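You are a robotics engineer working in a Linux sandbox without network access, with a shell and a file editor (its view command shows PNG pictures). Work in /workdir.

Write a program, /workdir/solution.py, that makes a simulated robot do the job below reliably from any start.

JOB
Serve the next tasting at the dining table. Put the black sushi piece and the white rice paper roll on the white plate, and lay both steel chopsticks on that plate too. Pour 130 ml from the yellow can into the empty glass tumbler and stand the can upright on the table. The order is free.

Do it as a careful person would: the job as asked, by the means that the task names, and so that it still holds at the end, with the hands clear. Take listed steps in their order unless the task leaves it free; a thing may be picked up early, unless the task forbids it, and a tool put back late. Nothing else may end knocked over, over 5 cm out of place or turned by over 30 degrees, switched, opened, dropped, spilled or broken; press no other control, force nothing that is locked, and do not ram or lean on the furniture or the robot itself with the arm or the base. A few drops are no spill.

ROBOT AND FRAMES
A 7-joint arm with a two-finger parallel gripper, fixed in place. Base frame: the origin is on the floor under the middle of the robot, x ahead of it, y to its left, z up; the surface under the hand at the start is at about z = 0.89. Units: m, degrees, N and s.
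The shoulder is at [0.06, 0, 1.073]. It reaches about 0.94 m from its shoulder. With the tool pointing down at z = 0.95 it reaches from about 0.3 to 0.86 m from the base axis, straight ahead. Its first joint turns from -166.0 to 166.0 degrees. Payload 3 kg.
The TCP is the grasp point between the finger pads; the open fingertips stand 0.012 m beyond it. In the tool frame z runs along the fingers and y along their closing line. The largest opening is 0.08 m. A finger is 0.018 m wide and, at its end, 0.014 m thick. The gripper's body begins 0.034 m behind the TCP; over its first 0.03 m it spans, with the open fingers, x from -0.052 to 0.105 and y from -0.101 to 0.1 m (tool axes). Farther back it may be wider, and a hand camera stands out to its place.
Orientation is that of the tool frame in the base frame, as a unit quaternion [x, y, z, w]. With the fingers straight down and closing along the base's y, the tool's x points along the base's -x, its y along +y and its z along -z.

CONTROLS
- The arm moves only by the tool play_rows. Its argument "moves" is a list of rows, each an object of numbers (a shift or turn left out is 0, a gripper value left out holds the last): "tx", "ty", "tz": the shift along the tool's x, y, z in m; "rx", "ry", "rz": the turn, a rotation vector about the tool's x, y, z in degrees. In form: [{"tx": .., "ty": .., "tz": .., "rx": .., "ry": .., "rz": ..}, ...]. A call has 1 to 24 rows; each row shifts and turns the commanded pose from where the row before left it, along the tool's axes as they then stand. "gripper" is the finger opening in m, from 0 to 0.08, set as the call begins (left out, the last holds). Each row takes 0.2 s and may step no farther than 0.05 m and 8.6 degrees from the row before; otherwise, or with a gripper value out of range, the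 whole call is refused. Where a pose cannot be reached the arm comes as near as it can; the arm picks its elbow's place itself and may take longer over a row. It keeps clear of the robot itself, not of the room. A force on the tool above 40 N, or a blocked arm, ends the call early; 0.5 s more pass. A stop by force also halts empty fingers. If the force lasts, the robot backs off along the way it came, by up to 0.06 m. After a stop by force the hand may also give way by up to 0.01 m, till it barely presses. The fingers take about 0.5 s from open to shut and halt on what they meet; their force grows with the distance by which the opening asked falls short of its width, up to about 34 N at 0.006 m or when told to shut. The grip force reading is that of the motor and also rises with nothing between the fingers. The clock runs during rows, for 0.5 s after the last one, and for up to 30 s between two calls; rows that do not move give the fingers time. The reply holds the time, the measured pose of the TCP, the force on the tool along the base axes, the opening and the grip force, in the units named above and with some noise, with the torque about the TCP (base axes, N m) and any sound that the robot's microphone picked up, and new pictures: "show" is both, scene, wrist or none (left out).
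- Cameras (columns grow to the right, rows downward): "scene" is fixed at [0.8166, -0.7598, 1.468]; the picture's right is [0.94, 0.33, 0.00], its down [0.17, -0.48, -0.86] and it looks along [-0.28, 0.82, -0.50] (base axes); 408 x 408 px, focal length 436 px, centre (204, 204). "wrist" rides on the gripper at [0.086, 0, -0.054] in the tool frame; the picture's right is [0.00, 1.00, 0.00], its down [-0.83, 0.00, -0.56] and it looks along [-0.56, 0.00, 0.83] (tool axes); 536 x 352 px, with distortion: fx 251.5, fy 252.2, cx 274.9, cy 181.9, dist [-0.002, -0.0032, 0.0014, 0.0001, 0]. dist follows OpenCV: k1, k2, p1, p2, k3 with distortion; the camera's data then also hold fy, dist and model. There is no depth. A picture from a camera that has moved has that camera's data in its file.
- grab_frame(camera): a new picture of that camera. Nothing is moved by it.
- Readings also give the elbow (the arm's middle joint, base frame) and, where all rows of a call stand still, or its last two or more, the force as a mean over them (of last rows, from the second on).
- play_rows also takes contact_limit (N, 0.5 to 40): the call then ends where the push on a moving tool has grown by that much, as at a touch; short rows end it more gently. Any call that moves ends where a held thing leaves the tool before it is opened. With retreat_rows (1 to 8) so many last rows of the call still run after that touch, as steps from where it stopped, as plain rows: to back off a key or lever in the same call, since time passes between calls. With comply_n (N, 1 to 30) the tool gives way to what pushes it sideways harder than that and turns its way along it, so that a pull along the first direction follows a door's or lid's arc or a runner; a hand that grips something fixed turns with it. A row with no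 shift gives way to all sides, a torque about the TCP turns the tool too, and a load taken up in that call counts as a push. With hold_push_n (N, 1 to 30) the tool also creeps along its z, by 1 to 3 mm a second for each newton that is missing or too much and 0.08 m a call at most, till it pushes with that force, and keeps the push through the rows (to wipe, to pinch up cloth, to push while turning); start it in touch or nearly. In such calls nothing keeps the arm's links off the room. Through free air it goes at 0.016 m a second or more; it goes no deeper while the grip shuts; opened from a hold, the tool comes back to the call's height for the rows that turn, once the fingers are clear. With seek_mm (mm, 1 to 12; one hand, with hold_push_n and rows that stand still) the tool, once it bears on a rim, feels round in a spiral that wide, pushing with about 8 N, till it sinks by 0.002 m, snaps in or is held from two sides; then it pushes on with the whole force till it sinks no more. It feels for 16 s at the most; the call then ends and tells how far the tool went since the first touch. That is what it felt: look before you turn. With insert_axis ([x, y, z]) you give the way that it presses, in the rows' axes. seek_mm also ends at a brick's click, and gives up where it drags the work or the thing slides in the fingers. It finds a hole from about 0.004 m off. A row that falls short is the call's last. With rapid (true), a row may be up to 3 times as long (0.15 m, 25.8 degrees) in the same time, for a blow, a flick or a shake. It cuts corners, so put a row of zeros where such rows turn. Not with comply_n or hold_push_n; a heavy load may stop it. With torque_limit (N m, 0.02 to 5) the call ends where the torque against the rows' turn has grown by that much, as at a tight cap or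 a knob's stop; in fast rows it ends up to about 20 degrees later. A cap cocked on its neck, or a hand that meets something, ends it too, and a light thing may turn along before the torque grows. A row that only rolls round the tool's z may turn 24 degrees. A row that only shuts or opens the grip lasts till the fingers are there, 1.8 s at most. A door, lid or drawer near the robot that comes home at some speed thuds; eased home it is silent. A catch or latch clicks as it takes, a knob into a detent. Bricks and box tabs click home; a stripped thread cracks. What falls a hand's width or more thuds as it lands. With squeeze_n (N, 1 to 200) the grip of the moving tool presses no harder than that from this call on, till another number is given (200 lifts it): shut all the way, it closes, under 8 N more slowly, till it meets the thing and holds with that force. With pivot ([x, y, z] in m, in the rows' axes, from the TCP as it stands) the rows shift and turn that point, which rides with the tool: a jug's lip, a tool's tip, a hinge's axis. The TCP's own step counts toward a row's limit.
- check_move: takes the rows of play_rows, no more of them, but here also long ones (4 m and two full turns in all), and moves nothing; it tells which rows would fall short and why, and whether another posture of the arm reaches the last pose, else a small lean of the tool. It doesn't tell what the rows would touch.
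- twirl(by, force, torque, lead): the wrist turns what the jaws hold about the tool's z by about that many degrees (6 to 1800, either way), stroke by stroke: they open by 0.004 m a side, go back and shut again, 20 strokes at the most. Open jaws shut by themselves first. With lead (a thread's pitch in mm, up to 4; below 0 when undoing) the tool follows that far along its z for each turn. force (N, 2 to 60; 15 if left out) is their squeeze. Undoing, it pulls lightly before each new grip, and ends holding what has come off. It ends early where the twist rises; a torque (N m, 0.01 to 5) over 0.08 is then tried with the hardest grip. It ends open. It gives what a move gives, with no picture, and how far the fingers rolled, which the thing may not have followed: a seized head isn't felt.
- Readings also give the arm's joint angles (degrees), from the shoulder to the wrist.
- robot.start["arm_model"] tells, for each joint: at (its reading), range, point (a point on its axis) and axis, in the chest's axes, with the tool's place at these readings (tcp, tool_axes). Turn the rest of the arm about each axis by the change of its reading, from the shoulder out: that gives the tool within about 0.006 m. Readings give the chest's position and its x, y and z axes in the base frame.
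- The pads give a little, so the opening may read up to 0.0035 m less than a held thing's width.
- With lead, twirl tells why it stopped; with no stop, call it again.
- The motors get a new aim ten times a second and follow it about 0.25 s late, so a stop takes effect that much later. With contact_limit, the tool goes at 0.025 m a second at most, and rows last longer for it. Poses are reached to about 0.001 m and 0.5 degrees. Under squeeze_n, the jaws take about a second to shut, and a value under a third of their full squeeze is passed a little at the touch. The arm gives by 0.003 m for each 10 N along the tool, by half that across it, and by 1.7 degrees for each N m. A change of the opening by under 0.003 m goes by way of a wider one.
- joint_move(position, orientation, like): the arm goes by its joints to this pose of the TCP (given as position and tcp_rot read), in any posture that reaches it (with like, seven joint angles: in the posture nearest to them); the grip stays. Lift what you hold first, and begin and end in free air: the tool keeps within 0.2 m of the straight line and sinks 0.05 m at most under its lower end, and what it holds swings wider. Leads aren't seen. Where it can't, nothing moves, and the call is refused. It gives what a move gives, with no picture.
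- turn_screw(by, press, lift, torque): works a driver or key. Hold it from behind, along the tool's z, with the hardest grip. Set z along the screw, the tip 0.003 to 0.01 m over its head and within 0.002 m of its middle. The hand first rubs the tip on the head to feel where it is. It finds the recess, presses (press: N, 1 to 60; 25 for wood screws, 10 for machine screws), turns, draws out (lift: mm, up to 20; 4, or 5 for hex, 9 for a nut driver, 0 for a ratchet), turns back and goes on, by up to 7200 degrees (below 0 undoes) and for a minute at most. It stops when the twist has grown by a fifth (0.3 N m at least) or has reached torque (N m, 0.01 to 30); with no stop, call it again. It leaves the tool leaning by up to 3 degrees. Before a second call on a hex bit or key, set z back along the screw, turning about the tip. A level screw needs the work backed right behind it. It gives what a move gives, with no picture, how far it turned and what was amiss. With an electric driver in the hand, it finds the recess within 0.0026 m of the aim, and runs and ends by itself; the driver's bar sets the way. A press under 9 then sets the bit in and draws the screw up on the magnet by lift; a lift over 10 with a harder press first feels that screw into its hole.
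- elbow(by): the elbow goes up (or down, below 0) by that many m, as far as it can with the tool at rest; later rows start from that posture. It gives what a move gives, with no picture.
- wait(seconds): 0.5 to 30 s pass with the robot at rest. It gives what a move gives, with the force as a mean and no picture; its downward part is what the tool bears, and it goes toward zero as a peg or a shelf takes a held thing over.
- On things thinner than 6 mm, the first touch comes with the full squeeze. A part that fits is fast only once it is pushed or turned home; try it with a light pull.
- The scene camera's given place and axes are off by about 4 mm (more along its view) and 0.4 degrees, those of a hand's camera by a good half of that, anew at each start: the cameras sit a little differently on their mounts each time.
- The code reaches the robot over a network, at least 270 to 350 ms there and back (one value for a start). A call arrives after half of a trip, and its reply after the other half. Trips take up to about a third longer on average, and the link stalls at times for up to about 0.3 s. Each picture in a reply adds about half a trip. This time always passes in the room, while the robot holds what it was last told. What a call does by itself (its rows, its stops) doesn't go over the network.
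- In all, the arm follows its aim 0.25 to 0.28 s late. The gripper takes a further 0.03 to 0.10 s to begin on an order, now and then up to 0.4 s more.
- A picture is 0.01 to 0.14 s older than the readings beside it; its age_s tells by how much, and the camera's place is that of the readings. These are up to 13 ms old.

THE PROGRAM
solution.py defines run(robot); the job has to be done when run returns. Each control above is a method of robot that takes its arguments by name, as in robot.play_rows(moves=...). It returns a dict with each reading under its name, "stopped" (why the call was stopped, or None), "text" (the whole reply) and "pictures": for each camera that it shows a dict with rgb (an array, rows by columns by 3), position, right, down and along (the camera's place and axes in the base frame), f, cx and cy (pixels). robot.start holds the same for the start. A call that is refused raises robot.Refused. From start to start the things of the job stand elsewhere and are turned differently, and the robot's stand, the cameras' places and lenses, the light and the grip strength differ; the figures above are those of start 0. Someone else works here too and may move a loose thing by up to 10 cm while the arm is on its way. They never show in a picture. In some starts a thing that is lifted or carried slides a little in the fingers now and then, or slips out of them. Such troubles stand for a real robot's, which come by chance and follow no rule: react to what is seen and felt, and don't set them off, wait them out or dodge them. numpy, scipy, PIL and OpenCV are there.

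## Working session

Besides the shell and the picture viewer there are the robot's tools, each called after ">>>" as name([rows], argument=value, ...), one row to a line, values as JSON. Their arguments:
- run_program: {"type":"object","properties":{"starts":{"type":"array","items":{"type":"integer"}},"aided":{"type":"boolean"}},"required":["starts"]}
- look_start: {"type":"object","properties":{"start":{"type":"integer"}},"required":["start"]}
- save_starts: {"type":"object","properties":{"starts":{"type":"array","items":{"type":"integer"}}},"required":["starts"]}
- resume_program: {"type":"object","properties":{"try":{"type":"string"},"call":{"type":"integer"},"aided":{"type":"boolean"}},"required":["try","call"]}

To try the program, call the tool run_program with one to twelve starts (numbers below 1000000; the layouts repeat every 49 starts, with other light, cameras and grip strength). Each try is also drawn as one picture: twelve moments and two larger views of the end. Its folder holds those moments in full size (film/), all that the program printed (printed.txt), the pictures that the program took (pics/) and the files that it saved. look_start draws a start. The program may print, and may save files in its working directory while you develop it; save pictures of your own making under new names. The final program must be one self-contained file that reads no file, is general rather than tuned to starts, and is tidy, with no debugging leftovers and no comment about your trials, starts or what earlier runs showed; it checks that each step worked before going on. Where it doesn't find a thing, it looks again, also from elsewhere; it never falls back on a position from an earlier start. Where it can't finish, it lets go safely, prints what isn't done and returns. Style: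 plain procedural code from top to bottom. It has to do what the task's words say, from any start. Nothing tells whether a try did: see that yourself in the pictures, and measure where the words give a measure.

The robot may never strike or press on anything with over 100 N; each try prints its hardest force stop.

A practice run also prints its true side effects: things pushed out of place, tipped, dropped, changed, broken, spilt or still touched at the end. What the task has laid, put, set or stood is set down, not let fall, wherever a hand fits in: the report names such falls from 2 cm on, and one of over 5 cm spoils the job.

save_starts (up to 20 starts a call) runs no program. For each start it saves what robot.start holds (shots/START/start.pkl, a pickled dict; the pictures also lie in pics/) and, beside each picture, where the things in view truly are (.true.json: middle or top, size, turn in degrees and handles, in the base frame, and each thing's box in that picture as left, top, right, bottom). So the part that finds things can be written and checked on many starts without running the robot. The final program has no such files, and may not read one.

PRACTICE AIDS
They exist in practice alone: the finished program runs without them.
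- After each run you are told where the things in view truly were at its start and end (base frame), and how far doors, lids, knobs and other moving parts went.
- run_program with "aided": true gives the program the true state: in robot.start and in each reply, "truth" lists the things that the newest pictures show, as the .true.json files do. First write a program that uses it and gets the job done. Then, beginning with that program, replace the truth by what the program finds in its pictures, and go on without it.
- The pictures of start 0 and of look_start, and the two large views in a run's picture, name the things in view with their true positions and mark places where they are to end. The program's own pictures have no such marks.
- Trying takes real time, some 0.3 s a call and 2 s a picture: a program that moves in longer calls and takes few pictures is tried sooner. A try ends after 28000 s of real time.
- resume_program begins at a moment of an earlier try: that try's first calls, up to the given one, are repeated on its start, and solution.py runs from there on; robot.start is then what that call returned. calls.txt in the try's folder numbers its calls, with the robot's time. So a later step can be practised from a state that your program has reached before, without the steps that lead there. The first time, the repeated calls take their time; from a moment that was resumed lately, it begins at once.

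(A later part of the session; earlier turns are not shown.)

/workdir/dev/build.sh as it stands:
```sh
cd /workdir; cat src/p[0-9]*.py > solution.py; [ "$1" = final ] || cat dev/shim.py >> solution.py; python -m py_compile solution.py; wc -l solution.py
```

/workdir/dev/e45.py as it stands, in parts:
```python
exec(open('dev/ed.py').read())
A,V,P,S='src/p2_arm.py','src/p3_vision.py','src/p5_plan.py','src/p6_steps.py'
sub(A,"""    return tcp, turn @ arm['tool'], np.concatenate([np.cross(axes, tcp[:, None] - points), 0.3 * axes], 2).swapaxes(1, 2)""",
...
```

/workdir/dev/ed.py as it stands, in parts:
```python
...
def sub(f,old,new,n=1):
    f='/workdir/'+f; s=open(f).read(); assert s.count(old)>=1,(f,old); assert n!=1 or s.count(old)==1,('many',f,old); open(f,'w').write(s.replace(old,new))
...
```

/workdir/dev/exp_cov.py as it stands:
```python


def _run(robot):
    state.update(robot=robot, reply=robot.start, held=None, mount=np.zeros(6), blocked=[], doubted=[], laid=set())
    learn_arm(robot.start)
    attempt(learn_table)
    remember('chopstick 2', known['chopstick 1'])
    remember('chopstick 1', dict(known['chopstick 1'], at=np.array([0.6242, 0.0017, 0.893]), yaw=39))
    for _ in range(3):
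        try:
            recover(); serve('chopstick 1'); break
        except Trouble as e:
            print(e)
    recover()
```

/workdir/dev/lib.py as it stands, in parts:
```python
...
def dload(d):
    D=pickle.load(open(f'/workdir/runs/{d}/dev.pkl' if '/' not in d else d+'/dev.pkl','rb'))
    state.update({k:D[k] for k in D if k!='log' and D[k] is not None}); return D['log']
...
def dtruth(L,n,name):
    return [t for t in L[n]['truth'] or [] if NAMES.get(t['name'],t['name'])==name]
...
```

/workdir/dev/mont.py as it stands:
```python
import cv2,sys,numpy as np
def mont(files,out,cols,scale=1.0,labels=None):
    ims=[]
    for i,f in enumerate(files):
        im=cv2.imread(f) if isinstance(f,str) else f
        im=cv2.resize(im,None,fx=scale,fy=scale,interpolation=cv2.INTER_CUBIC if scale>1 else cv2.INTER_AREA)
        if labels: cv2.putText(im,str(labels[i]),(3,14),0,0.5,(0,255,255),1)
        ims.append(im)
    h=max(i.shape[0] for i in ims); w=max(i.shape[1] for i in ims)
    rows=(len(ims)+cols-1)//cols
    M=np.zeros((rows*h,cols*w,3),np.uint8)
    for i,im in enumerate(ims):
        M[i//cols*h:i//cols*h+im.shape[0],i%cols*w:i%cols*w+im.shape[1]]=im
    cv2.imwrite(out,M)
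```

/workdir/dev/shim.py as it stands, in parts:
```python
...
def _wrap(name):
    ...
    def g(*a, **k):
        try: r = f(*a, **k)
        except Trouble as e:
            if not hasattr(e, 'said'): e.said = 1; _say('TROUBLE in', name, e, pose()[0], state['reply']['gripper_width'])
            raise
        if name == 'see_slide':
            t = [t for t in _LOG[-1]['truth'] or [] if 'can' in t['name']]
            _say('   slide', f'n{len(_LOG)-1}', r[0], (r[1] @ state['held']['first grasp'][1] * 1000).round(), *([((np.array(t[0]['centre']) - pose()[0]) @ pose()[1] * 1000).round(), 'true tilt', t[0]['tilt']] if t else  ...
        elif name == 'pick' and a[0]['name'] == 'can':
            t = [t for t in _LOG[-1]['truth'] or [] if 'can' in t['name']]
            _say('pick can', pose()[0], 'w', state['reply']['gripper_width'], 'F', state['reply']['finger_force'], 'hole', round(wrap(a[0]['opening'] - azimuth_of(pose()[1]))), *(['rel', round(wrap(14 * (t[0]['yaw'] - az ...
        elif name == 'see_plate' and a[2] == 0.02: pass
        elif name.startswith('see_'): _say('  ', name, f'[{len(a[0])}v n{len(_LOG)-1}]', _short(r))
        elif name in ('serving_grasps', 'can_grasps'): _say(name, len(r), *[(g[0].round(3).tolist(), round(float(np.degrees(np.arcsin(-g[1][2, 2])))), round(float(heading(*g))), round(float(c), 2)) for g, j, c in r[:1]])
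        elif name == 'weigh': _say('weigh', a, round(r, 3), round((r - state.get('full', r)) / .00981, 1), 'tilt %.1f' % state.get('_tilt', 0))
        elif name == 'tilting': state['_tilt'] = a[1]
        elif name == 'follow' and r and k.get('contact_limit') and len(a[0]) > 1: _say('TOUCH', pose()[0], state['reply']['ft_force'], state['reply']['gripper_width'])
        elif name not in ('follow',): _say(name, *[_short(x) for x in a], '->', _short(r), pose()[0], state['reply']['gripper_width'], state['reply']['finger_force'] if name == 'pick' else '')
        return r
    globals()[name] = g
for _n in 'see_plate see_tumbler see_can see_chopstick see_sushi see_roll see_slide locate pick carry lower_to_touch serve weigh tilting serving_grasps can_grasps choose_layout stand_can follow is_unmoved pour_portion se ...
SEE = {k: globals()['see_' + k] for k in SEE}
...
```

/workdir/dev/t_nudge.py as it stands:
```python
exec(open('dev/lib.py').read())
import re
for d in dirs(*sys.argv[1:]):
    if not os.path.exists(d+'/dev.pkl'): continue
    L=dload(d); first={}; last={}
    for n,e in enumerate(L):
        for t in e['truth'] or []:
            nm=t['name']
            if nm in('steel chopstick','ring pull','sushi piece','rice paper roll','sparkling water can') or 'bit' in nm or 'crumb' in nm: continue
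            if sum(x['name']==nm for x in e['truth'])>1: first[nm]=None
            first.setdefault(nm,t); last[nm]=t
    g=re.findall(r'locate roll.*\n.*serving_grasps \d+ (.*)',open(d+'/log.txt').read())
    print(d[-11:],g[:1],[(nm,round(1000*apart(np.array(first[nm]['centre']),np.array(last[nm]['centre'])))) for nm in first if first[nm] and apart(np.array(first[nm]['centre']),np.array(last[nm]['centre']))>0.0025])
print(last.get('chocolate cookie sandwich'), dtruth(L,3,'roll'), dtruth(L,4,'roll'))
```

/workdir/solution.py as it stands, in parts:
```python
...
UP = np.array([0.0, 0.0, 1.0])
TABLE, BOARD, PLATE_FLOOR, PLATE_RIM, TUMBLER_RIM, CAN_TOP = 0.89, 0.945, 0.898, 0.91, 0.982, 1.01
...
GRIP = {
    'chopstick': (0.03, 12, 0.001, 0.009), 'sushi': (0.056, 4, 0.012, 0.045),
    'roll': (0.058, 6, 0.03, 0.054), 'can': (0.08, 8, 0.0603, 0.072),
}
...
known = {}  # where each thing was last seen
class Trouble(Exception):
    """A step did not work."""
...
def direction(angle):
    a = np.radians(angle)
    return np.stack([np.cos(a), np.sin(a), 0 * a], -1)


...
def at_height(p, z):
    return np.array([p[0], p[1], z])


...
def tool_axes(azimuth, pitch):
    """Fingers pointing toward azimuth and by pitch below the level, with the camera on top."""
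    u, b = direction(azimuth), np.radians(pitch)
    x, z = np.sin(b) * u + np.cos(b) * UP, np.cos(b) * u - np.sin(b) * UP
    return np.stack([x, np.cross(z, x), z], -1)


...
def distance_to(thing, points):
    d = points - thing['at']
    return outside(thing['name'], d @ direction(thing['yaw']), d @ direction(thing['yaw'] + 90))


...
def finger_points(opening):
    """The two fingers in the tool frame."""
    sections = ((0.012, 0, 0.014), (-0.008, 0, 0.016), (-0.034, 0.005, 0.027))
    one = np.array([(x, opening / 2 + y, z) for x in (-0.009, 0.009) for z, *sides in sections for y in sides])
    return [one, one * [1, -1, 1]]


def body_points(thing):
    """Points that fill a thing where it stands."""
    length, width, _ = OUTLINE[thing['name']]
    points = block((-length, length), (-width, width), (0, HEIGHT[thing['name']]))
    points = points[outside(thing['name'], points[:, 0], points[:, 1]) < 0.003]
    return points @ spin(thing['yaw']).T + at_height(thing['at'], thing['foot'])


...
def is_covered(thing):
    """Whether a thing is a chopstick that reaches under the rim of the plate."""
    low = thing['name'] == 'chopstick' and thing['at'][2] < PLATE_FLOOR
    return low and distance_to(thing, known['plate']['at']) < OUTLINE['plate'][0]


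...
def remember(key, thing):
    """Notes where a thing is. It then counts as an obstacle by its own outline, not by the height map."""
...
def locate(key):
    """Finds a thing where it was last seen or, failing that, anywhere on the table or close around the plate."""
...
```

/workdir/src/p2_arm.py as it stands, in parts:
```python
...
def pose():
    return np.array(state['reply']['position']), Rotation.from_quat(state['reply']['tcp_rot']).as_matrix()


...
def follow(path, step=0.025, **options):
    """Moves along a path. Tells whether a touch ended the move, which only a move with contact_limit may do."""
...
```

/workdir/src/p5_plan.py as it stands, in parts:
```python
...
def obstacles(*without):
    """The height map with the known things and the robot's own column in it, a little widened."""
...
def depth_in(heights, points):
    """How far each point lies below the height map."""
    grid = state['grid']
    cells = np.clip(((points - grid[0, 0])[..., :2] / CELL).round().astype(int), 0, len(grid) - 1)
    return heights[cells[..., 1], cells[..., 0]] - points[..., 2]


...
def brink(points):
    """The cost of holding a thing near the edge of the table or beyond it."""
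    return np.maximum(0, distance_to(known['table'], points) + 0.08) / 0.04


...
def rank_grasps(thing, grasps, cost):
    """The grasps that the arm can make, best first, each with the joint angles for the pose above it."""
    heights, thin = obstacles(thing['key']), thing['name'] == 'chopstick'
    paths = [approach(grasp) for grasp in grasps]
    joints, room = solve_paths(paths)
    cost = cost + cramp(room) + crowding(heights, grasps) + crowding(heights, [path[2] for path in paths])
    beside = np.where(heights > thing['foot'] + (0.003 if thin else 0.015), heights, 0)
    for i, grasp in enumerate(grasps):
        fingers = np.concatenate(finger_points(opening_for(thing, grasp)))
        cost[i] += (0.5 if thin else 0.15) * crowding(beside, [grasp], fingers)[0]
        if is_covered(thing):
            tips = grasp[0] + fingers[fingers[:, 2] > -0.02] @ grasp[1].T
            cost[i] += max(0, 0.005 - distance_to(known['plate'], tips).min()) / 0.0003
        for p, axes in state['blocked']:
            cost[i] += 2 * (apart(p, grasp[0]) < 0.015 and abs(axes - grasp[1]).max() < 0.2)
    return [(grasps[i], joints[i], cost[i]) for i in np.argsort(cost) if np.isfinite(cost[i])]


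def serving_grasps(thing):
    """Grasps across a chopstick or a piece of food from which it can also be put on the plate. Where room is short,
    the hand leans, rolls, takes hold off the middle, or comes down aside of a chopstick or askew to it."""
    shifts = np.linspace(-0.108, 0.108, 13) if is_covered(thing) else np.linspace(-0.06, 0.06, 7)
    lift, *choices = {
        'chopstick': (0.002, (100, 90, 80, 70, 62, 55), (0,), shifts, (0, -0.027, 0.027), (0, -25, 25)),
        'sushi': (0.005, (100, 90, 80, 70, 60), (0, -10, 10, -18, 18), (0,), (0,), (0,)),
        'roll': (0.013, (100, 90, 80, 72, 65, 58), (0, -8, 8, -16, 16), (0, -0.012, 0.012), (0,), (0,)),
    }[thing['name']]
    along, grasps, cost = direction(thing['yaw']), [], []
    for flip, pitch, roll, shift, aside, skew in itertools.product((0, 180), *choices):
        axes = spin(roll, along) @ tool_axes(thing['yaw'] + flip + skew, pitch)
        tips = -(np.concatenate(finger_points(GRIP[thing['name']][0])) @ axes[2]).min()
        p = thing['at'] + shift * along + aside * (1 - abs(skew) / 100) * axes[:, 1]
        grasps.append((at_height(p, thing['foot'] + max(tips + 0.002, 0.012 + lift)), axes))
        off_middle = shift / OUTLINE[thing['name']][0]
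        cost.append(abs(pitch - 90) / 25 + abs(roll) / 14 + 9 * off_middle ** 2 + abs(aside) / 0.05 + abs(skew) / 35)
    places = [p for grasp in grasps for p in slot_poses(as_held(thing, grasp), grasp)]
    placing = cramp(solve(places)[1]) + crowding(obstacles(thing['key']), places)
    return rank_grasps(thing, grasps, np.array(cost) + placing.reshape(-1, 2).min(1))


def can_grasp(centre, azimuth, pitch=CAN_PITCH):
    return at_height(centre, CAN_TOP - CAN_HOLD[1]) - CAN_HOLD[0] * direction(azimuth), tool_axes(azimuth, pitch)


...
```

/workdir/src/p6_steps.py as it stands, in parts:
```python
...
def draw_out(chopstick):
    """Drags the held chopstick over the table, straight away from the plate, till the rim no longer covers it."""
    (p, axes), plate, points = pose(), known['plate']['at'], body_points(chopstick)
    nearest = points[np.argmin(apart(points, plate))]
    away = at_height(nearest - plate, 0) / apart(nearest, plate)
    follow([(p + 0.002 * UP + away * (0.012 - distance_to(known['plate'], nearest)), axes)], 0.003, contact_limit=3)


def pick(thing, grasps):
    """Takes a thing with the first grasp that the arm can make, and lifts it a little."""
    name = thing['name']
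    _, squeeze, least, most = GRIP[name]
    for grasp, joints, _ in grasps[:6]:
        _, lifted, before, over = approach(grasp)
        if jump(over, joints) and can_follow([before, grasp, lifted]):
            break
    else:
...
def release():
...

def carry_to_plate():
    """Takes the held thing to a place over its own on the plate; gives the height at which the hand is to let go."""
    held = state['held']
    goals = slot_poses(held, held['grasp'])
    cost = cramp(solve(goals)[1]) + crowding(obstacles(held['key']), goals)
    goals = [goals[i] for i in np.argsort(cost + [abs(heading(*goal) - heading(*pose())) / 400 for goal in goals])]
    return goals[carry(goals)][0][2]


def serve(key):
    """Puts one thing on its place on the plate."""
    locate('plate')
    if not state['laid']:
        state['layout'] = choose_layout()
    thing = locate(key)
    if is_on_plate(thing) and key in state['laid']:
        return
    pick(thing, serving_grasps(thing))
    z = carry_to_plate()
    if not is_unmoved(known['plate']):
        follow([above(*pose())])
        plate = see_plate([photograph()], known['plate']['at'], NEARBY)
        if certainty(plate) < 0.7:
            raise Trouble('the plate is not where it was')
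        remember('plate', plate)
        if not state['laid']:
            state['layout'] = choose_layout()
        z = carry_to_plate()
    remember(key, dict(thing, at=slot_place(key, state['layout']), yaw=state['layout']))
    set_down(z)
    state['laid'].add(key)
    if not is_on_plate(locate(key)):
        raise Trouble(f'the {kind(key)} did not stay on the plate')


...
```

```bash
cd /workdir; bash dev/build.sh; cut -c1-190 runs/033_start60/log.txt; python - <<'E'
exec(open('dev/lib.py').read())
L=dload('033_start60')
for n in range(11,len(L)): print(n,round(L[n]['t']),[(t['centre'],t['yaw']) for t in dtruth(L,n,'plate')],[(t['centre'],t['yaw'],t.get('tilt')) for t in dtruth(L,n,'chopstick')])
E
```

```text
1481 solution.py
 161.4    see_plate [8v n7] plate [0.582  0.0521] yaw 0 sc 0.57
 173.4    see_plate [8v n10] plate [0.5798 0.0493] yaw 0 sc 0.65
 173.4    see_tumbler [8v n10] tumbler [0.2547 0.2412] yaw 0 sc 0.43
 173.4    see_can [8v n10] can [0.5867 0.6373] yaw 0 sc 0.24
 173.4    see_chopstick [8v n10] chopstick [ 0.7614 -0.0907] yaw 32 sc 0.47
 173.4    see_chopstick [8v n10] chopstick [0.4671 0.5123] yaw 51 sc 0.30
 173.4    see_sushi [8v n10] sushi [0.7593 0.2239] yaw 70 sc 1.06
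 173.4    see_roll [8v n10] roll [0.8587 0.3404] yaw 35 sc 0.91
 173.4 learn_table -> None [0.5166 0.1436 1.1153] 0.0796 
 195.1    see_plate [2v n12] plate [0.5794 0.0492] yaw 0 sc 0.73
 195.1 locate plate -> plate [0.5794 0.0492] yaw 0 sc 0.73 [0.672  0.1144 1.1156] 0.0796 
 195.1 choose_layout -> 95.41668638413644 [0.672  0.1144 1.1156] 0.0796 
 200.8    see_chopstick [2v n14] chopstick [ 0.6275 -0.0004] yaw 38 sc 0.48
 200.8 locate chopstick 1 -> chopstick 1 [ 0.6275 -0.0004] yaw 38 sc 0.48 [ 0.6907 -0.065   1.1198] 0.0796 
 200.8 serving_grasps 1279 ([0.699, 0.055, 0.905], 80, 188, 7.98)
 215.9    see_chopstick [1v n15] chopstick [ 0.6325 -0.0037] yaw 42 sc 0.43
 215.9    see_chopstick [1v n15] chopstick [0.6394 0.0013] yaw 42 sc 0.44
 215.9 is_unmoved chopstick 1 [ 0.6275 -0.0004] yaw 38 sc 0.48 -> True [0.6871 0.054  0.9694] 0.0796 
 235.0 lower_to_touch 0.9033805266351489 0.02 2 -> None [0.6985 0.0532 0.9037] 0.0298 
 244.7 pick chopstick 1 [ 0.6275 -0.0004] yaw 38 sc 0.48 <1279> -> None [0.7263 0.0194 0.9239] 0.005 14.0
 249.5 STOP play_rows stopped in row 5: the held thing left the tool; the commanded pose is now the measured one
 251.4 TROUBLE in follow the chopstick slipped out of the fingers [0.7044 0.0162 0.9441] 0.0004
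 265.6    see_plate [2v n17] plate [0.5846 0.0417] yaw 0 sc 0.57
 265.6 locate plate -> plate [0.5846 0.0417] yaw 0 sc 0.57 [0.6262 0.1515 1.1152] 0.0799 
 265.6 choose_layout -> 94.54978641027374 [0.6262 0.1515 1.1152] 0.0799 
 271.8    see_chopstick [2v n19] chopstick [ 0.6294 -0.    ] yaw 9 sc 0.61
 271.8    see_chopstick [1v n19] chopstick [ 0.6309 -0.0062] yaw 15 sc 0.59
 271.8    see_chopstick [1v n19] chopstick [ 0.6283 -0.0031] yaw 11 sc 0.67
 291.1    see_chopstick [2v n21] chopstick [ 0.6281 -0.003 ] yaw 9 sc 0.49
 291.1 locate chopstick 1 -> chopstick 1 [ 0.6281 -0.003 ] yaw 9 sc 0.49 [ 0.6033 -0.0944  1.1196] 0.0799 
 291.1 serving_grasps 1241 ([0.705, 0.028, 0.904], 90, 162, 4.78)
 306.6    see_chopstick [1v n22] chopstick [ 0.6311 -0.0086] yaw 15 sc 0.63
 306.6    see_chopstick [1v n22] chopstick [ 0.6401 -0.0136] yaw 19 sc 0.63
 306.6 is_unmoved chopstick 1 [ 0.6281 -0.003 ] yaw 9 sc 0.49 -> True [0.7041 0.0287 0.9679] 0.0799 
 322.3 lower_to_touch 0.902 0.02 2 -> None [0.7053 0.0285 0.9023] 0.0798 
 332.9 pick chopstick 1 [ 0.6281 -0.003 ] yaw 9 sc 0.49 <1241> -> None [0.7061 0.0243 0.9206] 0.0047 14.1
 338.8 TOUCH [ 0.6818 -0.0065  0.9437] [-1.0, -0.8, -1.1] 0.0048
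 349.0 carry <2> -> 0 [ 0.5344 -0.028   0.9534] 0.0048 
 349.0    see_plate [1v n23] plate [0.5857 0.0485] yaw 0 sc 0.01
 349.0    see_plate [1v n23] plate [0.5325 0.0137] yaw 0 sc 0.04
 349.0 is_unmoved plate [0.5846 0.0417] yaw 0 sc 0.57 -> False [ 0.5344 -0.028   0.9534] 0.0048 
 351.9    see_plate [1v n24] plate [0.4456 0.0264] yaw 0 sc 0.10
 351.9 TROUBLE in serve the plate is not where it was [ 0.5329 -0.0277  1.0992] 0.0048
 366.6 carry <1> -> 0 [0.7052 0.0262 0.9436] 0.0048 
 372.9 lower_to_touch 0.9029 0.016 1.5 -> None [0.7059 0.0275 0.9068] 0.0048 
 391.5    see_plate [2v n26] plate [ 0.459  -0.0011] yaw 0 sc 0.09
 391.5    see_plate [1v n26] plate [0.6419 0.1414] yaw 0 sc 0.08
 391.5    see_plate [1v n26] plate [0.6399 0.1574] yaw 0 sc 0.11
 415.1    see_plate [9v n35] plate [0.4382 0.1053] yaw 0 sc 0.67
 421.7    see_plate [2v n37] plate [0.4377 0.1057] yaw 0 sc 0.71
 421.7 locate plate -> plate [0.4377 0.1057] yaw 0 sc 0.71 [0.5519 0.1066 1.1154] 0.0802 
 421.7 choose_layout -> 285.6379171039197 [0.5519 0.1066 1.1154] 0.0802 
 429.4    see_chopstick [2v n39] chopstick [0.6355 0.0482] yaw 165 sc 0.70
 429.4    see_chopstick [1v n39] chopstick [0.6343 0.0495] yaw 163 sc 0.73
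 429.4    see_chopstick [1v n39] chopstick [0.6341 0.048 ] yaw 165 sc 0.75
 447.4    see_chopstick [2v n41] chopstick [0.6312 0.05  ] yaw 165 sc 0.62
 447.4 locate chopstick 1 -> chopstick 1 [0.6312 0.05  ] yaw 165 sc 0.62 [ 0.5567 -0.006   1.1194] 0.0802 
 447.4 serving_grasps 1351 ([0.631, 0.05, 0.904], 90, -20, 0.0)
 462.2    see_chopstick [1v n42] chopstick [0.6298 0.0468] yaw 162 sc 0.56
 462.2    see_chopstick [1v n42] chopstick [0.6298 0.0468] yaw 162 sc 0.56
 462.2 is_unmoved chopstick 1 [0.6312 0.05  ] yaw 165 sc 0.62 -> True [0.6315 0.0502 0.9698] 0.0802 
 479.3 lower_to_touch 0.902 0.02 2 -> None [0.6313 0.0495 0.9023] 0.0296 
 487.8 pick chopstick 1 [0.6312 0.05  ] yaw 165 sc 0.62 <1351> -> None [0.6547 0.0427 0.9224] 0.004 12.6
 500.1 carry <2> -> 0 [0.4934 0.1196 0.9408] 0.004 
 500.1    see_plate [1v n43] plate [0.4414 0.1019] yaw 0 sc 0.28
 500.1    see_plate [1v n43] plate [0.4415 0.1019] yaw 0 sc 0.28
 500.1 is_unmoved plate [0.4377 0.1057] yaw 0 sc 0.71 -> True [0.4934 0.1196 0.9408] 0.004 
 507.4 lower_to_touch 0.9223 0.016 1.5 -> None [0.4917 0.1209 0.9181] 0.004 
 522.4    see_chopstick [2v n45] chopstick [0.4946 0.1237] yaw 107 sc 0.56
 522.4 locate chopstick 1 -> chopstick 1 [0.4946 0.1237] yaw 107 sc 0.56 [0.5807 0.1458 1.1198] 0.08 
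 522.4 serve chopstick 1 -> None [0.5807 0.1458 1.1198] 0.08 
11 191 [([0.579, 0.05, 0.9], 65.0)] [([0.766, -0.091, 0.893], 33.0, 0), ([0.625, 0.0, 0.893], -141.0, 0)]
12 195 [([0.579, 0.05, 0.9], 65.0)] [([0.766, -0.091, 0.893], 33.0, 0), ([0.625, 0.0, 0.893], -141.0, 0)]
13 197 [([0.579, 0.05, 0.9], 65.0)] [([0.766, -0.091, 0.893], 33.0, 0), ([0.625, 0.0, 0.893], -141.0, 0)]
14 201 [([0.579, 0.05, 0.9], 65.0)] [([0.766, -0.091, 0.893], 33.0, 0), ([0.625, 0.0, 0.893], -141.0, 0)]
15 216 [([0.579, 0.05, 0.9], 65.0)] [([0.766, -0.091, 0.893], 33.0, 0), ([0.625, 0.0, 0.893], -141.0, 0)]
16 262 [([0.584, 0.043, 0.902], 60.0)] [([0.766, -0.091, 0.893], 33.0, 0), ([0.626, 0.0, 0.893], -171.0, 1)]
17 266 [([0.584, 0.043, 0.902], 60.0)] [([0.766, -0.091, 0.893], 33.0, 0), ([0.626, 0.0, 0.893], -171.0, 1)]
18 268 [([0.584, 0.043, 0.902], 60.0)] [([0.766, -0.091, 0.893], 33.0, 0), ([0.626, 0.0, 0.893], -171.0, 1)]
19 272 [([0.584, 0.043, 0.902], 60.0)] [([0.766, -0.091, 0.893], 33.0, 0), ([0.626, 0.0, 0.893], -171.0, 1)]
20 288 [([0.584, 0.043, 0.902], 60.0)] [([0.766, -0.091, 0.893], 33.0, 0), ([0.626, 0.0, 0.893], -171.0, 1)]
21 291 [([0.584, 0.043, 0.902], 60.0)] [([0.766, -0.091, 0.893], 33.0, 0), ([0.626, 0.0, 0.893], -171.0, 1)]
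22 307 [([0.584, 0.043, 0.902], 60.0)] [([0.766, -0.091, 0.893], 33.0, 0), ([0.626, 0.0, 0.893], -171.0, 1)]
23 349 [([0.48, 0.077, 0.916], 33.0)] [([0.766, -0.091, 0.893], 33.0, 0), ([0.527, 0.047, 0.921], 96.0, 14)]
24 352 [([0.438, 0.106, 0.9], 33.0)] [([0.766, -0.091, 0.893], 33.0, 0), ([0.53, 0.013, 1.018], 94.0, 55)]
25 388 [([0.438, 0.106, 0.9], 33.0)] [([0.766, -0.091, 0.893], 33.0, 0), ([0.631, 0.048, 0.903], 164.0, 5)]
26 392 [([0.438, 0.106, 0.9], 33.0)] [([0.766, -0.091, 0.893], 33.0, 0), ([0.631, 0.048, 0.903], 164.0, 5)]
27 396 [([0.438, 0.106, 0.9], 33.0)] [([0.766, -0.091, 0.893], 33.0, 0), ([0.631, 0.048, 0.903], 164.0, 5)]
28 398 [([0.438, 0.106, 0.9], 33.0)] [([0.766, -0.091, 0.893], 33.0, 0), ([0.631, 0.048, 0.903], 164.0, 5)]
29 401 [([0.438, 0.106, 0.9], 33.0)] [([0.766, -0.091, 0.893], 33.0, 0), ([0.631, 0.048, 0.903], 164.0, 5)]
30 403 [([0.438, 0.106, 0.9], 33.0)] [([0.766, -0.091, 0.893], 33.0, 0), ([0.631, 0.048, 0.903], 164.0, 5)]
31 405 [([0.438, 0.106, 0.9], 33.0)] [([0.766, -0.091, 0.893], 33.0, 0), ([0.631, 0.048, 0.903], 164.0, 5)]
32 408 [([0.438, 0.106, 0.9], 33.0)] [([0.766, -0.091, 0.893], 33.0, 0), ([0.631, 0.048, 0.903], 164.0, 5)]
33 410 [([0.438, 0.106, 0.9], 33.0)] [([0.766, -0.091, 0.893], 33.0, 0), ([0.631, 0.048, 0.903], 164.0, 5)]
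34 412 [([0.438, 0.106, 0.9], 33.0)] [([0.766, -0.091, 0.893], 33.0, 0), ([0.631, 0.048, 0.903], 164.0, 5)]
35 415 [([0.438, 0.106, 0.9], 33.0)] [([0.766, -0.091, 0.893], 33.0, 0), ([0.631, 0.048, 0.903], 164.0, 5)]
36 419 [([0.438, 0.106, 0.9], 33.0)] [([0.766, -0.091, 0.893], 33.0, 0), ([0.631, 0.048, 0.903], 164.0, 5)]
37 422 [([0.438, 0.106, 0.9], 33.0)] [([0.766, -0.091, 0.893], 33.0, 0), ([0.631, 0.048, 0.903], 164.0, 5)]
38 425 [([0.438, 0.106, 0.9], 33.0)] [([0.766, -0.091, 0.893], 33.0, 0), ([0.631, 0.048, 0.903], 164.0, 5)]
39 429 [([0.438, 0.106, 0.9], 33.0)] [([0.766, -0.091, 0.893], 33.0, 0), ([0.631, 0.048, 0.903], 164.0, 5)]
40 444 [([0.438, 0.106, 0.9], 33.0)] [([0.766, -0.091, 0.893], 33.0, 0), ([0.631, 0.048, 0.903], 164.0, 5)]
41 447 [([0.438, 0.106, 0.9], 33.0)] [([0.766, -0.091, 0.893], 33.0, 0), ([0.631, 0.048, 0.903], 164.0, 5)]
42 462 [([0.438, 0.106, 0.9], 33.0)] [([0.766, -0.091, 0.893], 33.0, 0), ([0.631, 0.048, 0.903], 164.0, 5)]
43 500 [([0.438, 0.106, 0.9], 33.0)] [([0.766, -0.091, 0.893], 33.0, 0), ([0.493, 0.119, 0.942], 106.0, 6)]
44 519 [([0.438, 0.106, 0.9], 33.0)] [([0.766, -0.091, 0.893], 33.0, 0), ([0.492, 0.121, 0.913], 106.0, 0)]
45 522 [([0.438, 0.106, 0.9], 33.0)] [([0.766, -0.091, 0.893], 33.0, 0), ([0.492, 0.121, 0.913], 106.0, 0)]
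```

```bash
cd /workdir; cat > dev/e46.py <<'E'
exec(open('dev/ed.py').read())
A,V,P,S='src/p2_arm.py','src/p3_vision.py','src/p5_plan.py','src/p6_steps.py'
sub(P,"""        if is_covered(thing):
            tips = grasp[0] + fingers[fingers[:, 2] > -0.02] @ grasp[1].T
            cost[i] += max(0, 0.005 - distance_to(known['plate'], tips).min()) / 0.0003
""","")
sub(P,"""    shifts = np.linspace(-0.108, 0.108, 13) if is_covered(thing) else np.linspace(-0.06, 0.06, 7)
""","""    shifts = np.linspace(-0.06, 0.06, 7)
""")
sub(P,"""def can_grasp(centre""",'''def dragging_grasps(chopstick):
    """Grasps square across a covered chopstick that keep the fingers off the plate."""
    options = list(itertools.product((0, 180), (100, 90, 80, 70), np.linspace(-0.108, 0.108, 37)))
    middle, yaw = at_height(chopstick['at'], TABLE + 0.015), chopstick['yaw']
    grasps = [(middle + shift * direction(yaw), tool_axes(yaw + flip, pitch)) for flip, pitch, shift in options]
    fingers = np.concatenate(finger_points(GRIP['chopstick'][0]))
    tips = fingers[fingers[:, 2] > -0.02]
    gaps = np.array([distance_to(known['plate'], p + tips @ axes.T).min() for p, axes in grasps])
    _, pitches, shifts = np.array(options).T
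    cost = abs(pitches - 90) / 25 + abs(shifts) / 0.05 + np.maximum(0, 0.005 - gaps) / 0.0003
    return rank_grasps(chopstick, grasps, cost)


def way_out(chopstick):
    """The shift that takes a covered chopstick from under the plate to a free part of the table."""
    shifts = [length * direction(angle) for length in np.arange(0.02, 0.16, 0.01) for angle in range(0, 360, 15)]
    heights, points = obstacles('plate', chopstick['key']), body_points(chopstick)

    def cost(shift):
        swept = points + np.linspace(0, 1, 9)[:, None, None] * shift
        gaps = distance_to(known['plate'], swept).min(1)
        near_plate = gaps[0] - gaps.min() + max(0, 0.035 - gaps[-1])
        in_the_way = depth_in(heights, swept[2:]).max()
        return near_plate / 0.003 + in_the_way / 0.004 + brink(chopstick['at'] + shift) + np.linalg.norm(shift) / 0.1

    return min(shifts, key=cost)


def can_grasp(centre''')
import re
s=open(S).read(); s=re.sub(r'def draw_out.*?\n\n\n','',s,1,flags=re.S); open(S,'w').write(s)
sub(S,'''def pick(thing, grasps):''','''def pick(thing, grasps, lift=0.018):''')
sub(S,"""    if is_covered(thing):
        draw_out(thing)
    follow([(pose()[0] + 0.018 * UP, axes)], 0.005)
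""","""    follow([(p + lift * UP, axes)], 0.005)
""")
sub(S,"""def carry_to_plate():""",'''def uncover(chopstick):
    """Drags a chopstick from under the rim of the plate and gives it as it then lies."""
    shift = way_out(chopstick)
    pick(chopstick, dragging_grasps(chopstick), 0.002)
    p, axes = pose()
    follow([(p + shift, axes)], 0.003, contact_limit=3)
    remember(chopstick['key'], dict(chopstick, at=chopstick['at'] + at_height(pose()[0] - p, 0)))
    release()
    chopstick = locate(chopstick['key'])
    if is_covered(chopstick):
        raise Trouble('the chopstick still lies under the plate')
    return chopstick


def carry_to_plate():''')
sub(S,"""        return
    pick(thing, serving_grasps(thing))""","""        return
    if is_covered(thing):
        thing = uncover(thing)
    pick(thing, serving_grasps(thing))""")
sub('dev/shim.py',"elif name in ('serving_grasps', 'can_grasps')","elif name in ('serving_grasps', 'can_grasps', 'dragging_grasps')")
sub('dev/shim.py',"serving_grasps can_grasps choose","serving_grasps can_grasps dragging_grasps way_out choose")
E
python dev/e46.py; for f in src/p*.py; do awk -v f=$f 'length>120{print f":"NR": "$0}' $f; done; bash dev/build.sh; cat dev/exp_cov.py >> solution.py
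```

```text
1512 solution.py
/workdir/dev/e46.py:40: DeprecationWarning: 'count' is passed as positional argument
  s=open(S).read(); s=re.sub(r'def draw_out.*?\n\n\n','',s,1,flags=re.S); open(S,'w').write(s)
```

>>> resume_program(try="031_start60", call=52, aided=true)

```text
start 60: the program ran to its end; ended at 333 s after 88 calls; force stops 0; side effects: none; picture: runs/034_start60/film.png
truly, at the start (base frame, m): steel chopstick middle [0.766, -0.091, 0.893], turned 33.0 degrees; side plate middle [0.477, 0.095, 0.9], turned 74.0 degrees; steel chopstick middle [0.624, 0.001, 0.893], turned -141.0 degrees; sushi piece middle [0.763, 0.22, 0.958]; rice paper roll middle [0.865, 0.345, 0.966]; sparkling water can middle [0.586, 0.637, 0.95], turned -162.0 degrees; tumbler middle [0.255, 0.242, 0.936], turned 180.0 degrees
truly, at the end (base frame, m): steel chopstick middle [0.766, -0.091, 0.893], turned 33.0 degrees; side plate middle [0.579, 0.049, 0.9], turned 65.0 degrees; steel chopstick middle [0.523, 0.044, 0.913], turned -85.0 degrees; sushi piece middle [0.763, 0.22, 0.958]; rice paper roll middle [0.865, 0.345, 0.966]; sparkling water can middle [0.586, 0.637, 0.95], turned -162.0 degrees; tumbler middle [0.255, 0.242, 0.936], turned 180.0 degrees; pickled cabbage bit middle [0.618, 0.338, 0.95], turned -45.0 degrees; bamboo serving board middle [0.773, 0.372, 0.917], turned -40.0 degrees; dessert takeaway box left flap middle [0.92, 0.107, 0.98], turned to 88.0 degrees (shut 0.0, open 100.0); courgette lasagne middle [0.703, 0.493, 0.963]; chocolate cookie sandwich middle [0.925, 0.278, 0.965]; dessert takeaway box front flap middle [0.945, -0.001, 0.982], turned to 100.0 degrees (shut 0.0, open 100.0); brown paper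 liner middle [0.724, 0.489, 0.945]
truly, parts that move: dessert takeaway box left flap turns from 0 (shut) to 100 (open) degrees: 88 at the start, 88 to 88 on the way, 88 at the end; dessert takeaway box front flap turns from 0 (shut) to 100 (open) degrees: 100 at the start, 100 to 100 on the way, 100 at the end; dessert takeaway box back flap turns from 0 (shut) to 100 (open) degrees: 86 at the start, 86 to 86 on the way, 86 at the end; ring pull turns from 0 (shut) to 80 (open) degrees: 16 at the start, 16 to 16 on the way, 16 at the end; lasagne takeaway box left flap turns from 0 (shut) to 100 (open) degrees: 90 at the start, 90 to 90 on the way, 90 at the end; dessert takeaway box right flap turns from 0 (shut) to 100 (open) degrees: 104 at the start, 104 to 104 on the way, 104 at the end; lasagne takeaway box front flap turns from 0 (shut) to 100 (open) degrees: 84 at the start, 84 to 84 on the way, 84 at the end
```

```bash
cd /workdir; sed -n 10,40p runs/034_start60/log.txt | cut -c1-170; cp -r src dev/src_v16; bash dev/build.sh
```

```text
 197.9    see_plate [2v n12] plate [0.5796 0.0492] yaw 0 sc 0.75
 197.9 locate plate -> plate [0.5796 0.0492] yaw 0 sc 0.75 [0.6714 0.1149 1.1153] 0.0796 
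 197.9 choose_layout -> 95.41244864113818 [0.6714 0.1149 1.1153] 0.0796 
 203.7    see_chopstick [2v n14] chopstick [0.6276 0.0015] yaw 39 sc 0.51
 203.7 locate chopstick 1 -> chopstick 1 [0.6276 0.0015] yaw 39 sc 0.51 [ 0.6913 -0.0646  1.1198] 0.0796 
 203.7 way_out chopstick 1 [0.6276 0.0015] yaw 39 sc 0.51 -> [ 0.035  -0.0606  0.    ] [ 0.6913 -0.0646  1.1198] 0.0796 
 203.7 dragging_grasps 265 ([0.711, 0.07, 0.905], 90, 33, 3.28)
 214.0    see_chopstick [1v n15] chopstick [0.6273 0.007 ] yaw 36 sc 0.44
 214.0    see_chopstick [1v n15] chopstick [0.6396 0.0146] yaw 38 sc 0.46
 214.0 is_unmoved chopstick 1 [0.6276 0.0015] yaw 39 sc 0.51 -> True [0.7119 0.07   0.9704] 0.0796 
 232.3 lower_to_touch 0.903 0.02 2 -> None [0.7122 0.0692 0.9023] 0.0299 
 238.0 pick chopstick 1 [0.6276 0.0015] yaw 39 sc 0.51 <265> 0.002 -> None [0.7119 0.0696 0.9041] 0.0052 12.8
 260.6    see_chopstick [2v n17] chopstick [ 0.659  -0.0619] yaw 39 sc 0.80
 260.6 locate chopstick 1 -> chopstick 1 [ 0.659  -0.0619] yaw 39 sc 0.80 [ 0.5742 -0.0271  1.12  ] 0.0799 
 260.6 serving_grasps 729 ([0.643, -0.075, 0.904], 90, 46, 1.44)
 272.1    see_chopstick [1v n18] chopstick [ 0.6616 -0.059 ] yaw 39 sc 0.79
 272.1    see_chopstick [1v n18] chopstick [ 0.6633 -0.0575] yaw 39 sc 0.79
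 272.1 is_unmoved chopstick 1 [ 0.659  -0.0619] yaw 39 sc 0.80 -> True [ 0.6436 -0.0727  0.9704] 0.0799 
 289.8 lower_to_touch 0.902 0.02 2 -> None [ 0.6435 -0.0757  0.9024] 0.0302 
 295.8 pick chopstick 1 [ 0.659  -0.0619] yaw 39 sc 0.80 <729> -> None [ 0.6438 -0.0763  0.9201] 0.0031 11.3
 305.9 carry <2> -> 0 [0.5246 0.0232 0.943 ] 0.0031 
 305.9    see_plate [1v n19] plate [0.5773 0.0495] yaw 0 sc 0.29
 305.9    see_plate [1v n19] plate [0.5773 0.0495] yaw 0 sc 0.29
 305.9 is_unmoved plate [0.5796 0.0492] yaw 0 sc 0.75 -> True [0.5246 0.0232 0.943 ] 0.0031 
 312.6 lower_to_touch 0.9223 0.016 1.5 -> None [0.5248 0.0224 0.9226] 0.0031 
 327.8    see_chopstick [2v n21] chopstick [0.5254 0.0411] yaw 94 sc 0.62
 327.8 locate chopstick 1 -> chopstick 1 [0.5254 0.0411] yaw 94 sc 0.62 [0.5607 0.1269 1.1196] 0.0797 
 327.8 serve chopstick 1 -> None [0.5607 0.1269 1.1196] 0.0797 
1512 solution.py
```

>>> run_program(starts=[60,57,83], aided=true)

```text
start 60: the program ran to its end; ended at 1025 s after 335 calls; force stops 0; side effects: none; picture: runs/035_start60/film.png
truly, at the start (base frame, m): steel chopstick middle [0.766, -0.091, 0.893], turned 33.0 degrees; side plate middle [0.477, 0.095, 0.9], turned 74.0 degrees; steel chopstick middle [0.624, 0.001, 0.893], turned -141.0 degrees; sushi piece middle [0.763, 0.22, 0.958]; rice paper roll middle [0.865, 0.345, 0.966]; sparkling water can middle [0.586, 0.637, 0.95], turned -162.0 degrees; tumbler middle [0.255, 0.242, 0.936], turned 180.0 degrees
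truly, at the end (base frame, m): steel chopstick middle [0.507, 0.107, 0.913], turned 103.0 degrees; side plate middle [0.477, 0.095, 0.9], turned 74.0 degrees; steel chopstick middle [0.533, 0.11, 0.913], turned -77.0 degrees; sushi piece middle [0.469, 0.042, 0.91]; rice paper roll middle [0.449, 0.113, 0.918]; sparkling water can middle [0.397, 0.288, 0.95], turned -25.0 degrees; tumbler middle [0.255, 0.242, 0.936], turned 180.0 degrees; pickled cabbage bit middle [0.665, 0.282, 0.949], turned -45.0 degrees; pickled cabbage bit middle [0.685, 0.276, 0.948], turned -45.0 degrees; pickled cabbage bit middle [0.618, 0.338, 0.95], turned -45.0 degrees
truly, parts that move: ring pull turns from 0 (shut) to 80 (open) degrees: 16 at the start, 15.9 to 16 on the way, 15.9 at the end; dessert takeaway box left flap turns from 0 (shut) to 100 (open) degrees: 88 at the start, 88 to 88 on the way, 88 at the end; dessert takeaway box front flap turns from 0 (shut) to 100 (open) degrees: 100 at the start, 100 to 100 on the way, 100 at the end; dessert takeaway box back flap turns from 0 (shut) to 100 (open) degrees: 86 at the start, 86 to 86 on the way, 86 at the end; lasagne takeaway box left flap turns from 0 (shut) to 100 (open) degrees: 90 at the start, 90 to 90 on the way, 90 at the end; dessert takeaway box right flap turns from 0 (shut) to 100 (open) degrees: 104 at the start, 104 to 104 on the way, 104 at the end; lasagne takeaway box front flap turns from 0 (shut) to 100 (open) degrees: 84 at the start, 84 to 84 on the way, 84 at the end
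Trouble: the fingers did not get hold of the chopstick.
Poured 133 ml by weight.

start 57: the program ran to its end; ended at 1059 s after 341 calls; force stops 0; side effects: none; picture: runs/035_start57/film.png
truly, at the start (base frame, m): steel chopstick middle [0.585, -0.099, 0.893], turned -113.0 degrees; side plate middle [0.427, 0.195, 0.9], turned -49.0 degrees; steel chopstick middle [0.806, -0.179, 0.893], turned 120.0 degrees; sushi piece middle [0.727, 0.185, 0.958]; rice paper roll middle [0.829, 0.31, 0.966]; sparkling water can middle [0.583, 0.622, 0.95], turned 94.0 degrees; tumbler middle [0.249, 0.256, 0.936], turned 31.0 degrees; pickled cabbage bit middle [0.582, 0.303, 0.95], turned -45.0 degrees; pickled cabbage bit middle [0.63, 0.247, 0.949], turned -45.0 degrees
truly, at the end (base frame, m): steel chopstick middle [0.429, 0.141, 0.913], turned -4.0 degrees; side plate middle [0.425, 0.199, 0.9], turned -52.0 degrees; steel chopstick middle [0.422, 0.168, 0.913], turned 175.0 degrees; sushi piece middle [0.375, 0.221, 0.91]; rice paper roll middle [0.451, 0.222, 0.918]; sparkling water can middle [0.154, 0.365, 0.95], turned 139.0 degrees; tumbler middle [0.249, 0.256, 0.936], turned 31.0 degrees; pickled cabbage bit middle [0.63, 0.247, 0.949], turned -45.0 degrees; pickled cabbage bit middle [0.582, 0.303, 0.95], turned -45.0 degrees; pickled cabbage bit middle [0.649, 0.241, 0.948], turned -45.0 degrees; nut cheese crumb middle [0.694, 0.371, 0.951], turned -45.0 degrees; bamboo serving board middle [0.738, 0.337, 0.917], turned -40.0 degrees; courgette lasagne middle [0.668, 0.457, 0.963]; teaspoon middle [0.421, 0.463, 0.897], turned 51.0 degrees; brown paper liner middle [0.689, 0.453, 0.945]; dessert takeaway box left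 flap middle [0.885, 0.072, 0.98], turned to 88.0 degrees (shut 0.0, open 100.0)
truly, parts that move: ring pull turns from 0 (shut) to 80 (open) degrees: 16 at the start, 15.9 to 16 on the way, 15.9 at the end; dessert takeaway box left flap turns from 0 (shut) to 100 (open) degrees: 88 at the start, 88 to 88 on the way, 88 at the end; dessert takeaway box front flap turns from 0 (shut) to 100 (open) degrees: 100 at the start, 100 to 100 on the way, 100 at the end; dessert takeaway box back flap turns from 0 (shut) to 100 (open) degrees: 86 at the start, 86 to 86 on the way, 86 at the end; dessert takeaway box right flap turns from 0 (shut) to 100 (open) degrees: 104 at the start, 104 to 104 on the way, 104 at the end; lasagne takeaway box front flap turns from 0 (shut) to 100 (open) degrees: 84 at the start, 84 to 84 on the way, 84 at the end; lasagne takeaway box left flap turns from 0 (shut) to 100 (open) degrees: 90 at the start, 90 to 90 on the way, 90 at the end; lasagne takeaway box back flap turns from 0 (shut) to 100 (open) degrees: 62 at the start, 62 to 62 on the way, 62 at the end
Poured 129 ml by weight.

start 83: the program ran to its end; ended at 1102 s after 316 calls; force stops 0; side effects: none; picture: runs/035_start83/film.png
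truly, at the start (base frame, m): steel chopstick middle [0.549, -0.103, 0.893], turned -149.0 degrees; side plate middle [0.389, 0.011, 0.9], turned -143.0 degrees; steel chopstick middle [0.792, -0.195, 0.893], turned -127.0 degrees; sushi piece middle [0.692, 0.15, 0.958]; rice paper roll middle [0.794, 0.275, 0.966]; sparkling water can middle [0.348, 0.523, 0.95], turned 37.0 degrees; tumbler middle [0.219, 0.516, 0.936], turned -47.0 degrees; ring pull middle [0.355, 0.529, 1.012], turned to 16.0 degrees (shut 0.0, open 80.0)
truly, at the end (base frame, m): steel chopstick middle [0.42, 0.014, 0.913], turned -88.0 degrees; side plate middle [0.389, 0.011, 0.9], turned -143.0 degrees; steel chopstick middle [0.445, 0.013, 0.913], turned -88.0 degrees; sushi piece middle [0.365, -0.04, 0.91]; rice paper roll middle [0.362, 0.036, 0.918]; sparkling water can middle [0.114, 0.452, 0.95], turned -147.0 degrees; tumbler middle [0.219, 0.516, 0.936], turned -47.0 degrees; pickled cabbage bit middle [0.547, 0.267, 0.95], turned -45.0 degrees
truly, parts that move: ring pull turns from 0 (shut) to 80 (open) degrees: 16 at the start, 15.9 to 16 on the way, 15.9 at the end; dessert takeaway box left flap turns from 0 (shut) to 100 (open) degrees: 88 at the start, 88 to 88 on the way, 88 at the end; dessert takeaway box front flap turns from 0 (shut) to 100 (open) degrees: 100 at the start, 100 to 100 on the way, 100 at the end; dessert takeaway box right flap turns from 0 (shut) to 100 (open) degrees: 104 at the start, 104 to 104 on the way, 104 at the end; dessert takeaway box back flap turns from 0 (shut) to 100 (open) degrees: 86 at the start, 86 to 86 on the way, 86 at the end; lasagne takeaway box front flap turns from 0 (shut) to 100 (open) degrees: 84 at the start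, 84 to 84 on the way, 84 at the end; lasagne takeaway box left flap turns from 0 (shut) to 100 (open) degrees: 90 at the start, 90 to 90 on the way, 90 at the end
Poured 130 ml by weight.
```

```bash
cd /workdir; grep -n -B8 -A8 TROUBLE runs/035_start60/log.txt | cut -c1-160; python dev/t_nudge.py 035; cat dev/ends.py; python dev/ends.py 035
```

```text
12-  58.5 choose_layout -> 282.8496583341291 [0.5775 0.1478 1.1157] 0.0801 
13-  64.5    see_chopstick [2v n14] chopstick [0.6253 0.0019] yaw 39 sc 0.75
14-  64.5 locate chopstick 1 -> chopstick 1 [0.6253 0.0019] yaw 39 sc 0.75 [ 0.6911 -0.0645  1.1198] 0.0801 
15-  64.5 serving_grasps 714 ([0.625, 0.002, 0.904], 90, 39, 0.0)
16-  75.4    see_chopstick [1v n15] chopstick [0.6279 0.0052] yaw 39 sc 0.73
17-  75.4    see_chopstick [1v n15] chopstick [0.6418 0.0167] yaw 39 sc 0.75
18-  75.4 is_unmoved chopstick 1 [0.6253 0.0019] yaw 39 sc 0.75 -> True [0.6252 0.0023 0.9693] 0.0801 
19-  92.6 lower_to_touch 0.902 0.02 2 -> None [0.625  0.0016 0.9024] 0.0303 
20:  98.8 TROUBLE in pick the fingers did not get hold of the chopstick [0.6251 0.0023 0.9024] 0.0301
21- 112.7    see_plate [2v n17] plate [0.4777 0.0951] yaw 0 sc 0.72
22- 112.7 locate plate -> plate [0.4777 0.0951] yaw 0 sc 0.72 [0.5858 0.0611 1.1153] 0.0799 
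23- 112.7 choose_layout -> 282.83323418876194 [0.5858 0.0611 1.1153] 0.0799 
24- 118.8    see_chopstick [2v n19] chopstick [0.7048 0.0184] yaw 39 sc 0.60
25- 118.8    see_chopstick [1v n19] chopstick [0.7037 0.014 ] yaw 38 sc 0.74
26- 118.8    see_chopstick [1v n19] chopstick [0.7036 0.0183] yaw 39 sc 0.73
27- 139.8    see_chopstick [2v n21] chopstick [0.7026 0.0172] yaw 39 sc 0.66
28- 139.8 locate chopstick 1 -> chopstick 1 [0.7026 0.0172] yaw 39 sc 0.66 [ 0.6392 -0.0545  1.1195] 0.0799 
035_start57 ['([0.829, 0.309, 0.97], 80, 13, 0.42)'] [('side plate', 4)]
035_start60 ['([0.855, 0.337, 0.97], 65, 192, 1.82)'] []
035_start83 ['([0.794, 0.275, 0.97], 82, 14, 1.07)'] []
{'name': 'chocolate cookie sandwich', 'centre': [0.854, 0.208, 0.965], 'corners': [[0.886, 0.238, 0.953], [0.811, 0.217, 0.952], [0.835, 0.169, 0.981], [0.892, 0.187, 0.952]], 'top_z': 0.987} [{'name': 'rice paper roll', 'centre': [0.794, 0.275, 0.966], 'corners': [[0.812, 0.314, 0.964], [0.749, 0.27, 0.963], [0.764, 0.231, 0.962], [0.836, 0.278, 0.959]], 'top_z': 0.992}] [{'name': 'rice paper roll', 'centre': [0.794, 0.275, 0.966], 'corners': [[0.812, 0.314, 0.964], [0.749, 0.27, 0.963], [0.764, 0.231, 0.962], [0.836, 0.278, 0.959]], 'top_z': 0.992}]
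import sys,glob,cv2,numpy as np
ims=[]
for d in sorted(glob.glob(f'/workdir/runs/{sys.argv[1]}_start*')):
    try: im=cv2.imread(d+'/film.png')[600:]
    except Exception: continue
    im=np.concatenate([im[:,120:520],im[:,655:1265]],1); cv2.putText(im,d.split('/')[-1],(5,20),0,.6,(0,255,255),2); ims.append(cv2.resize(im,None,fx=.75,fy=.75,interpolation=cv2.INTER_AREA))
if len(ims)%2: ims.append(0*ims[0])
cv2.imwrite('/workdir/dev/m1.png',np.concatenate([np.concatenate(ims[i:i+2],1) for i in range(0,len(ims),2)]))
```

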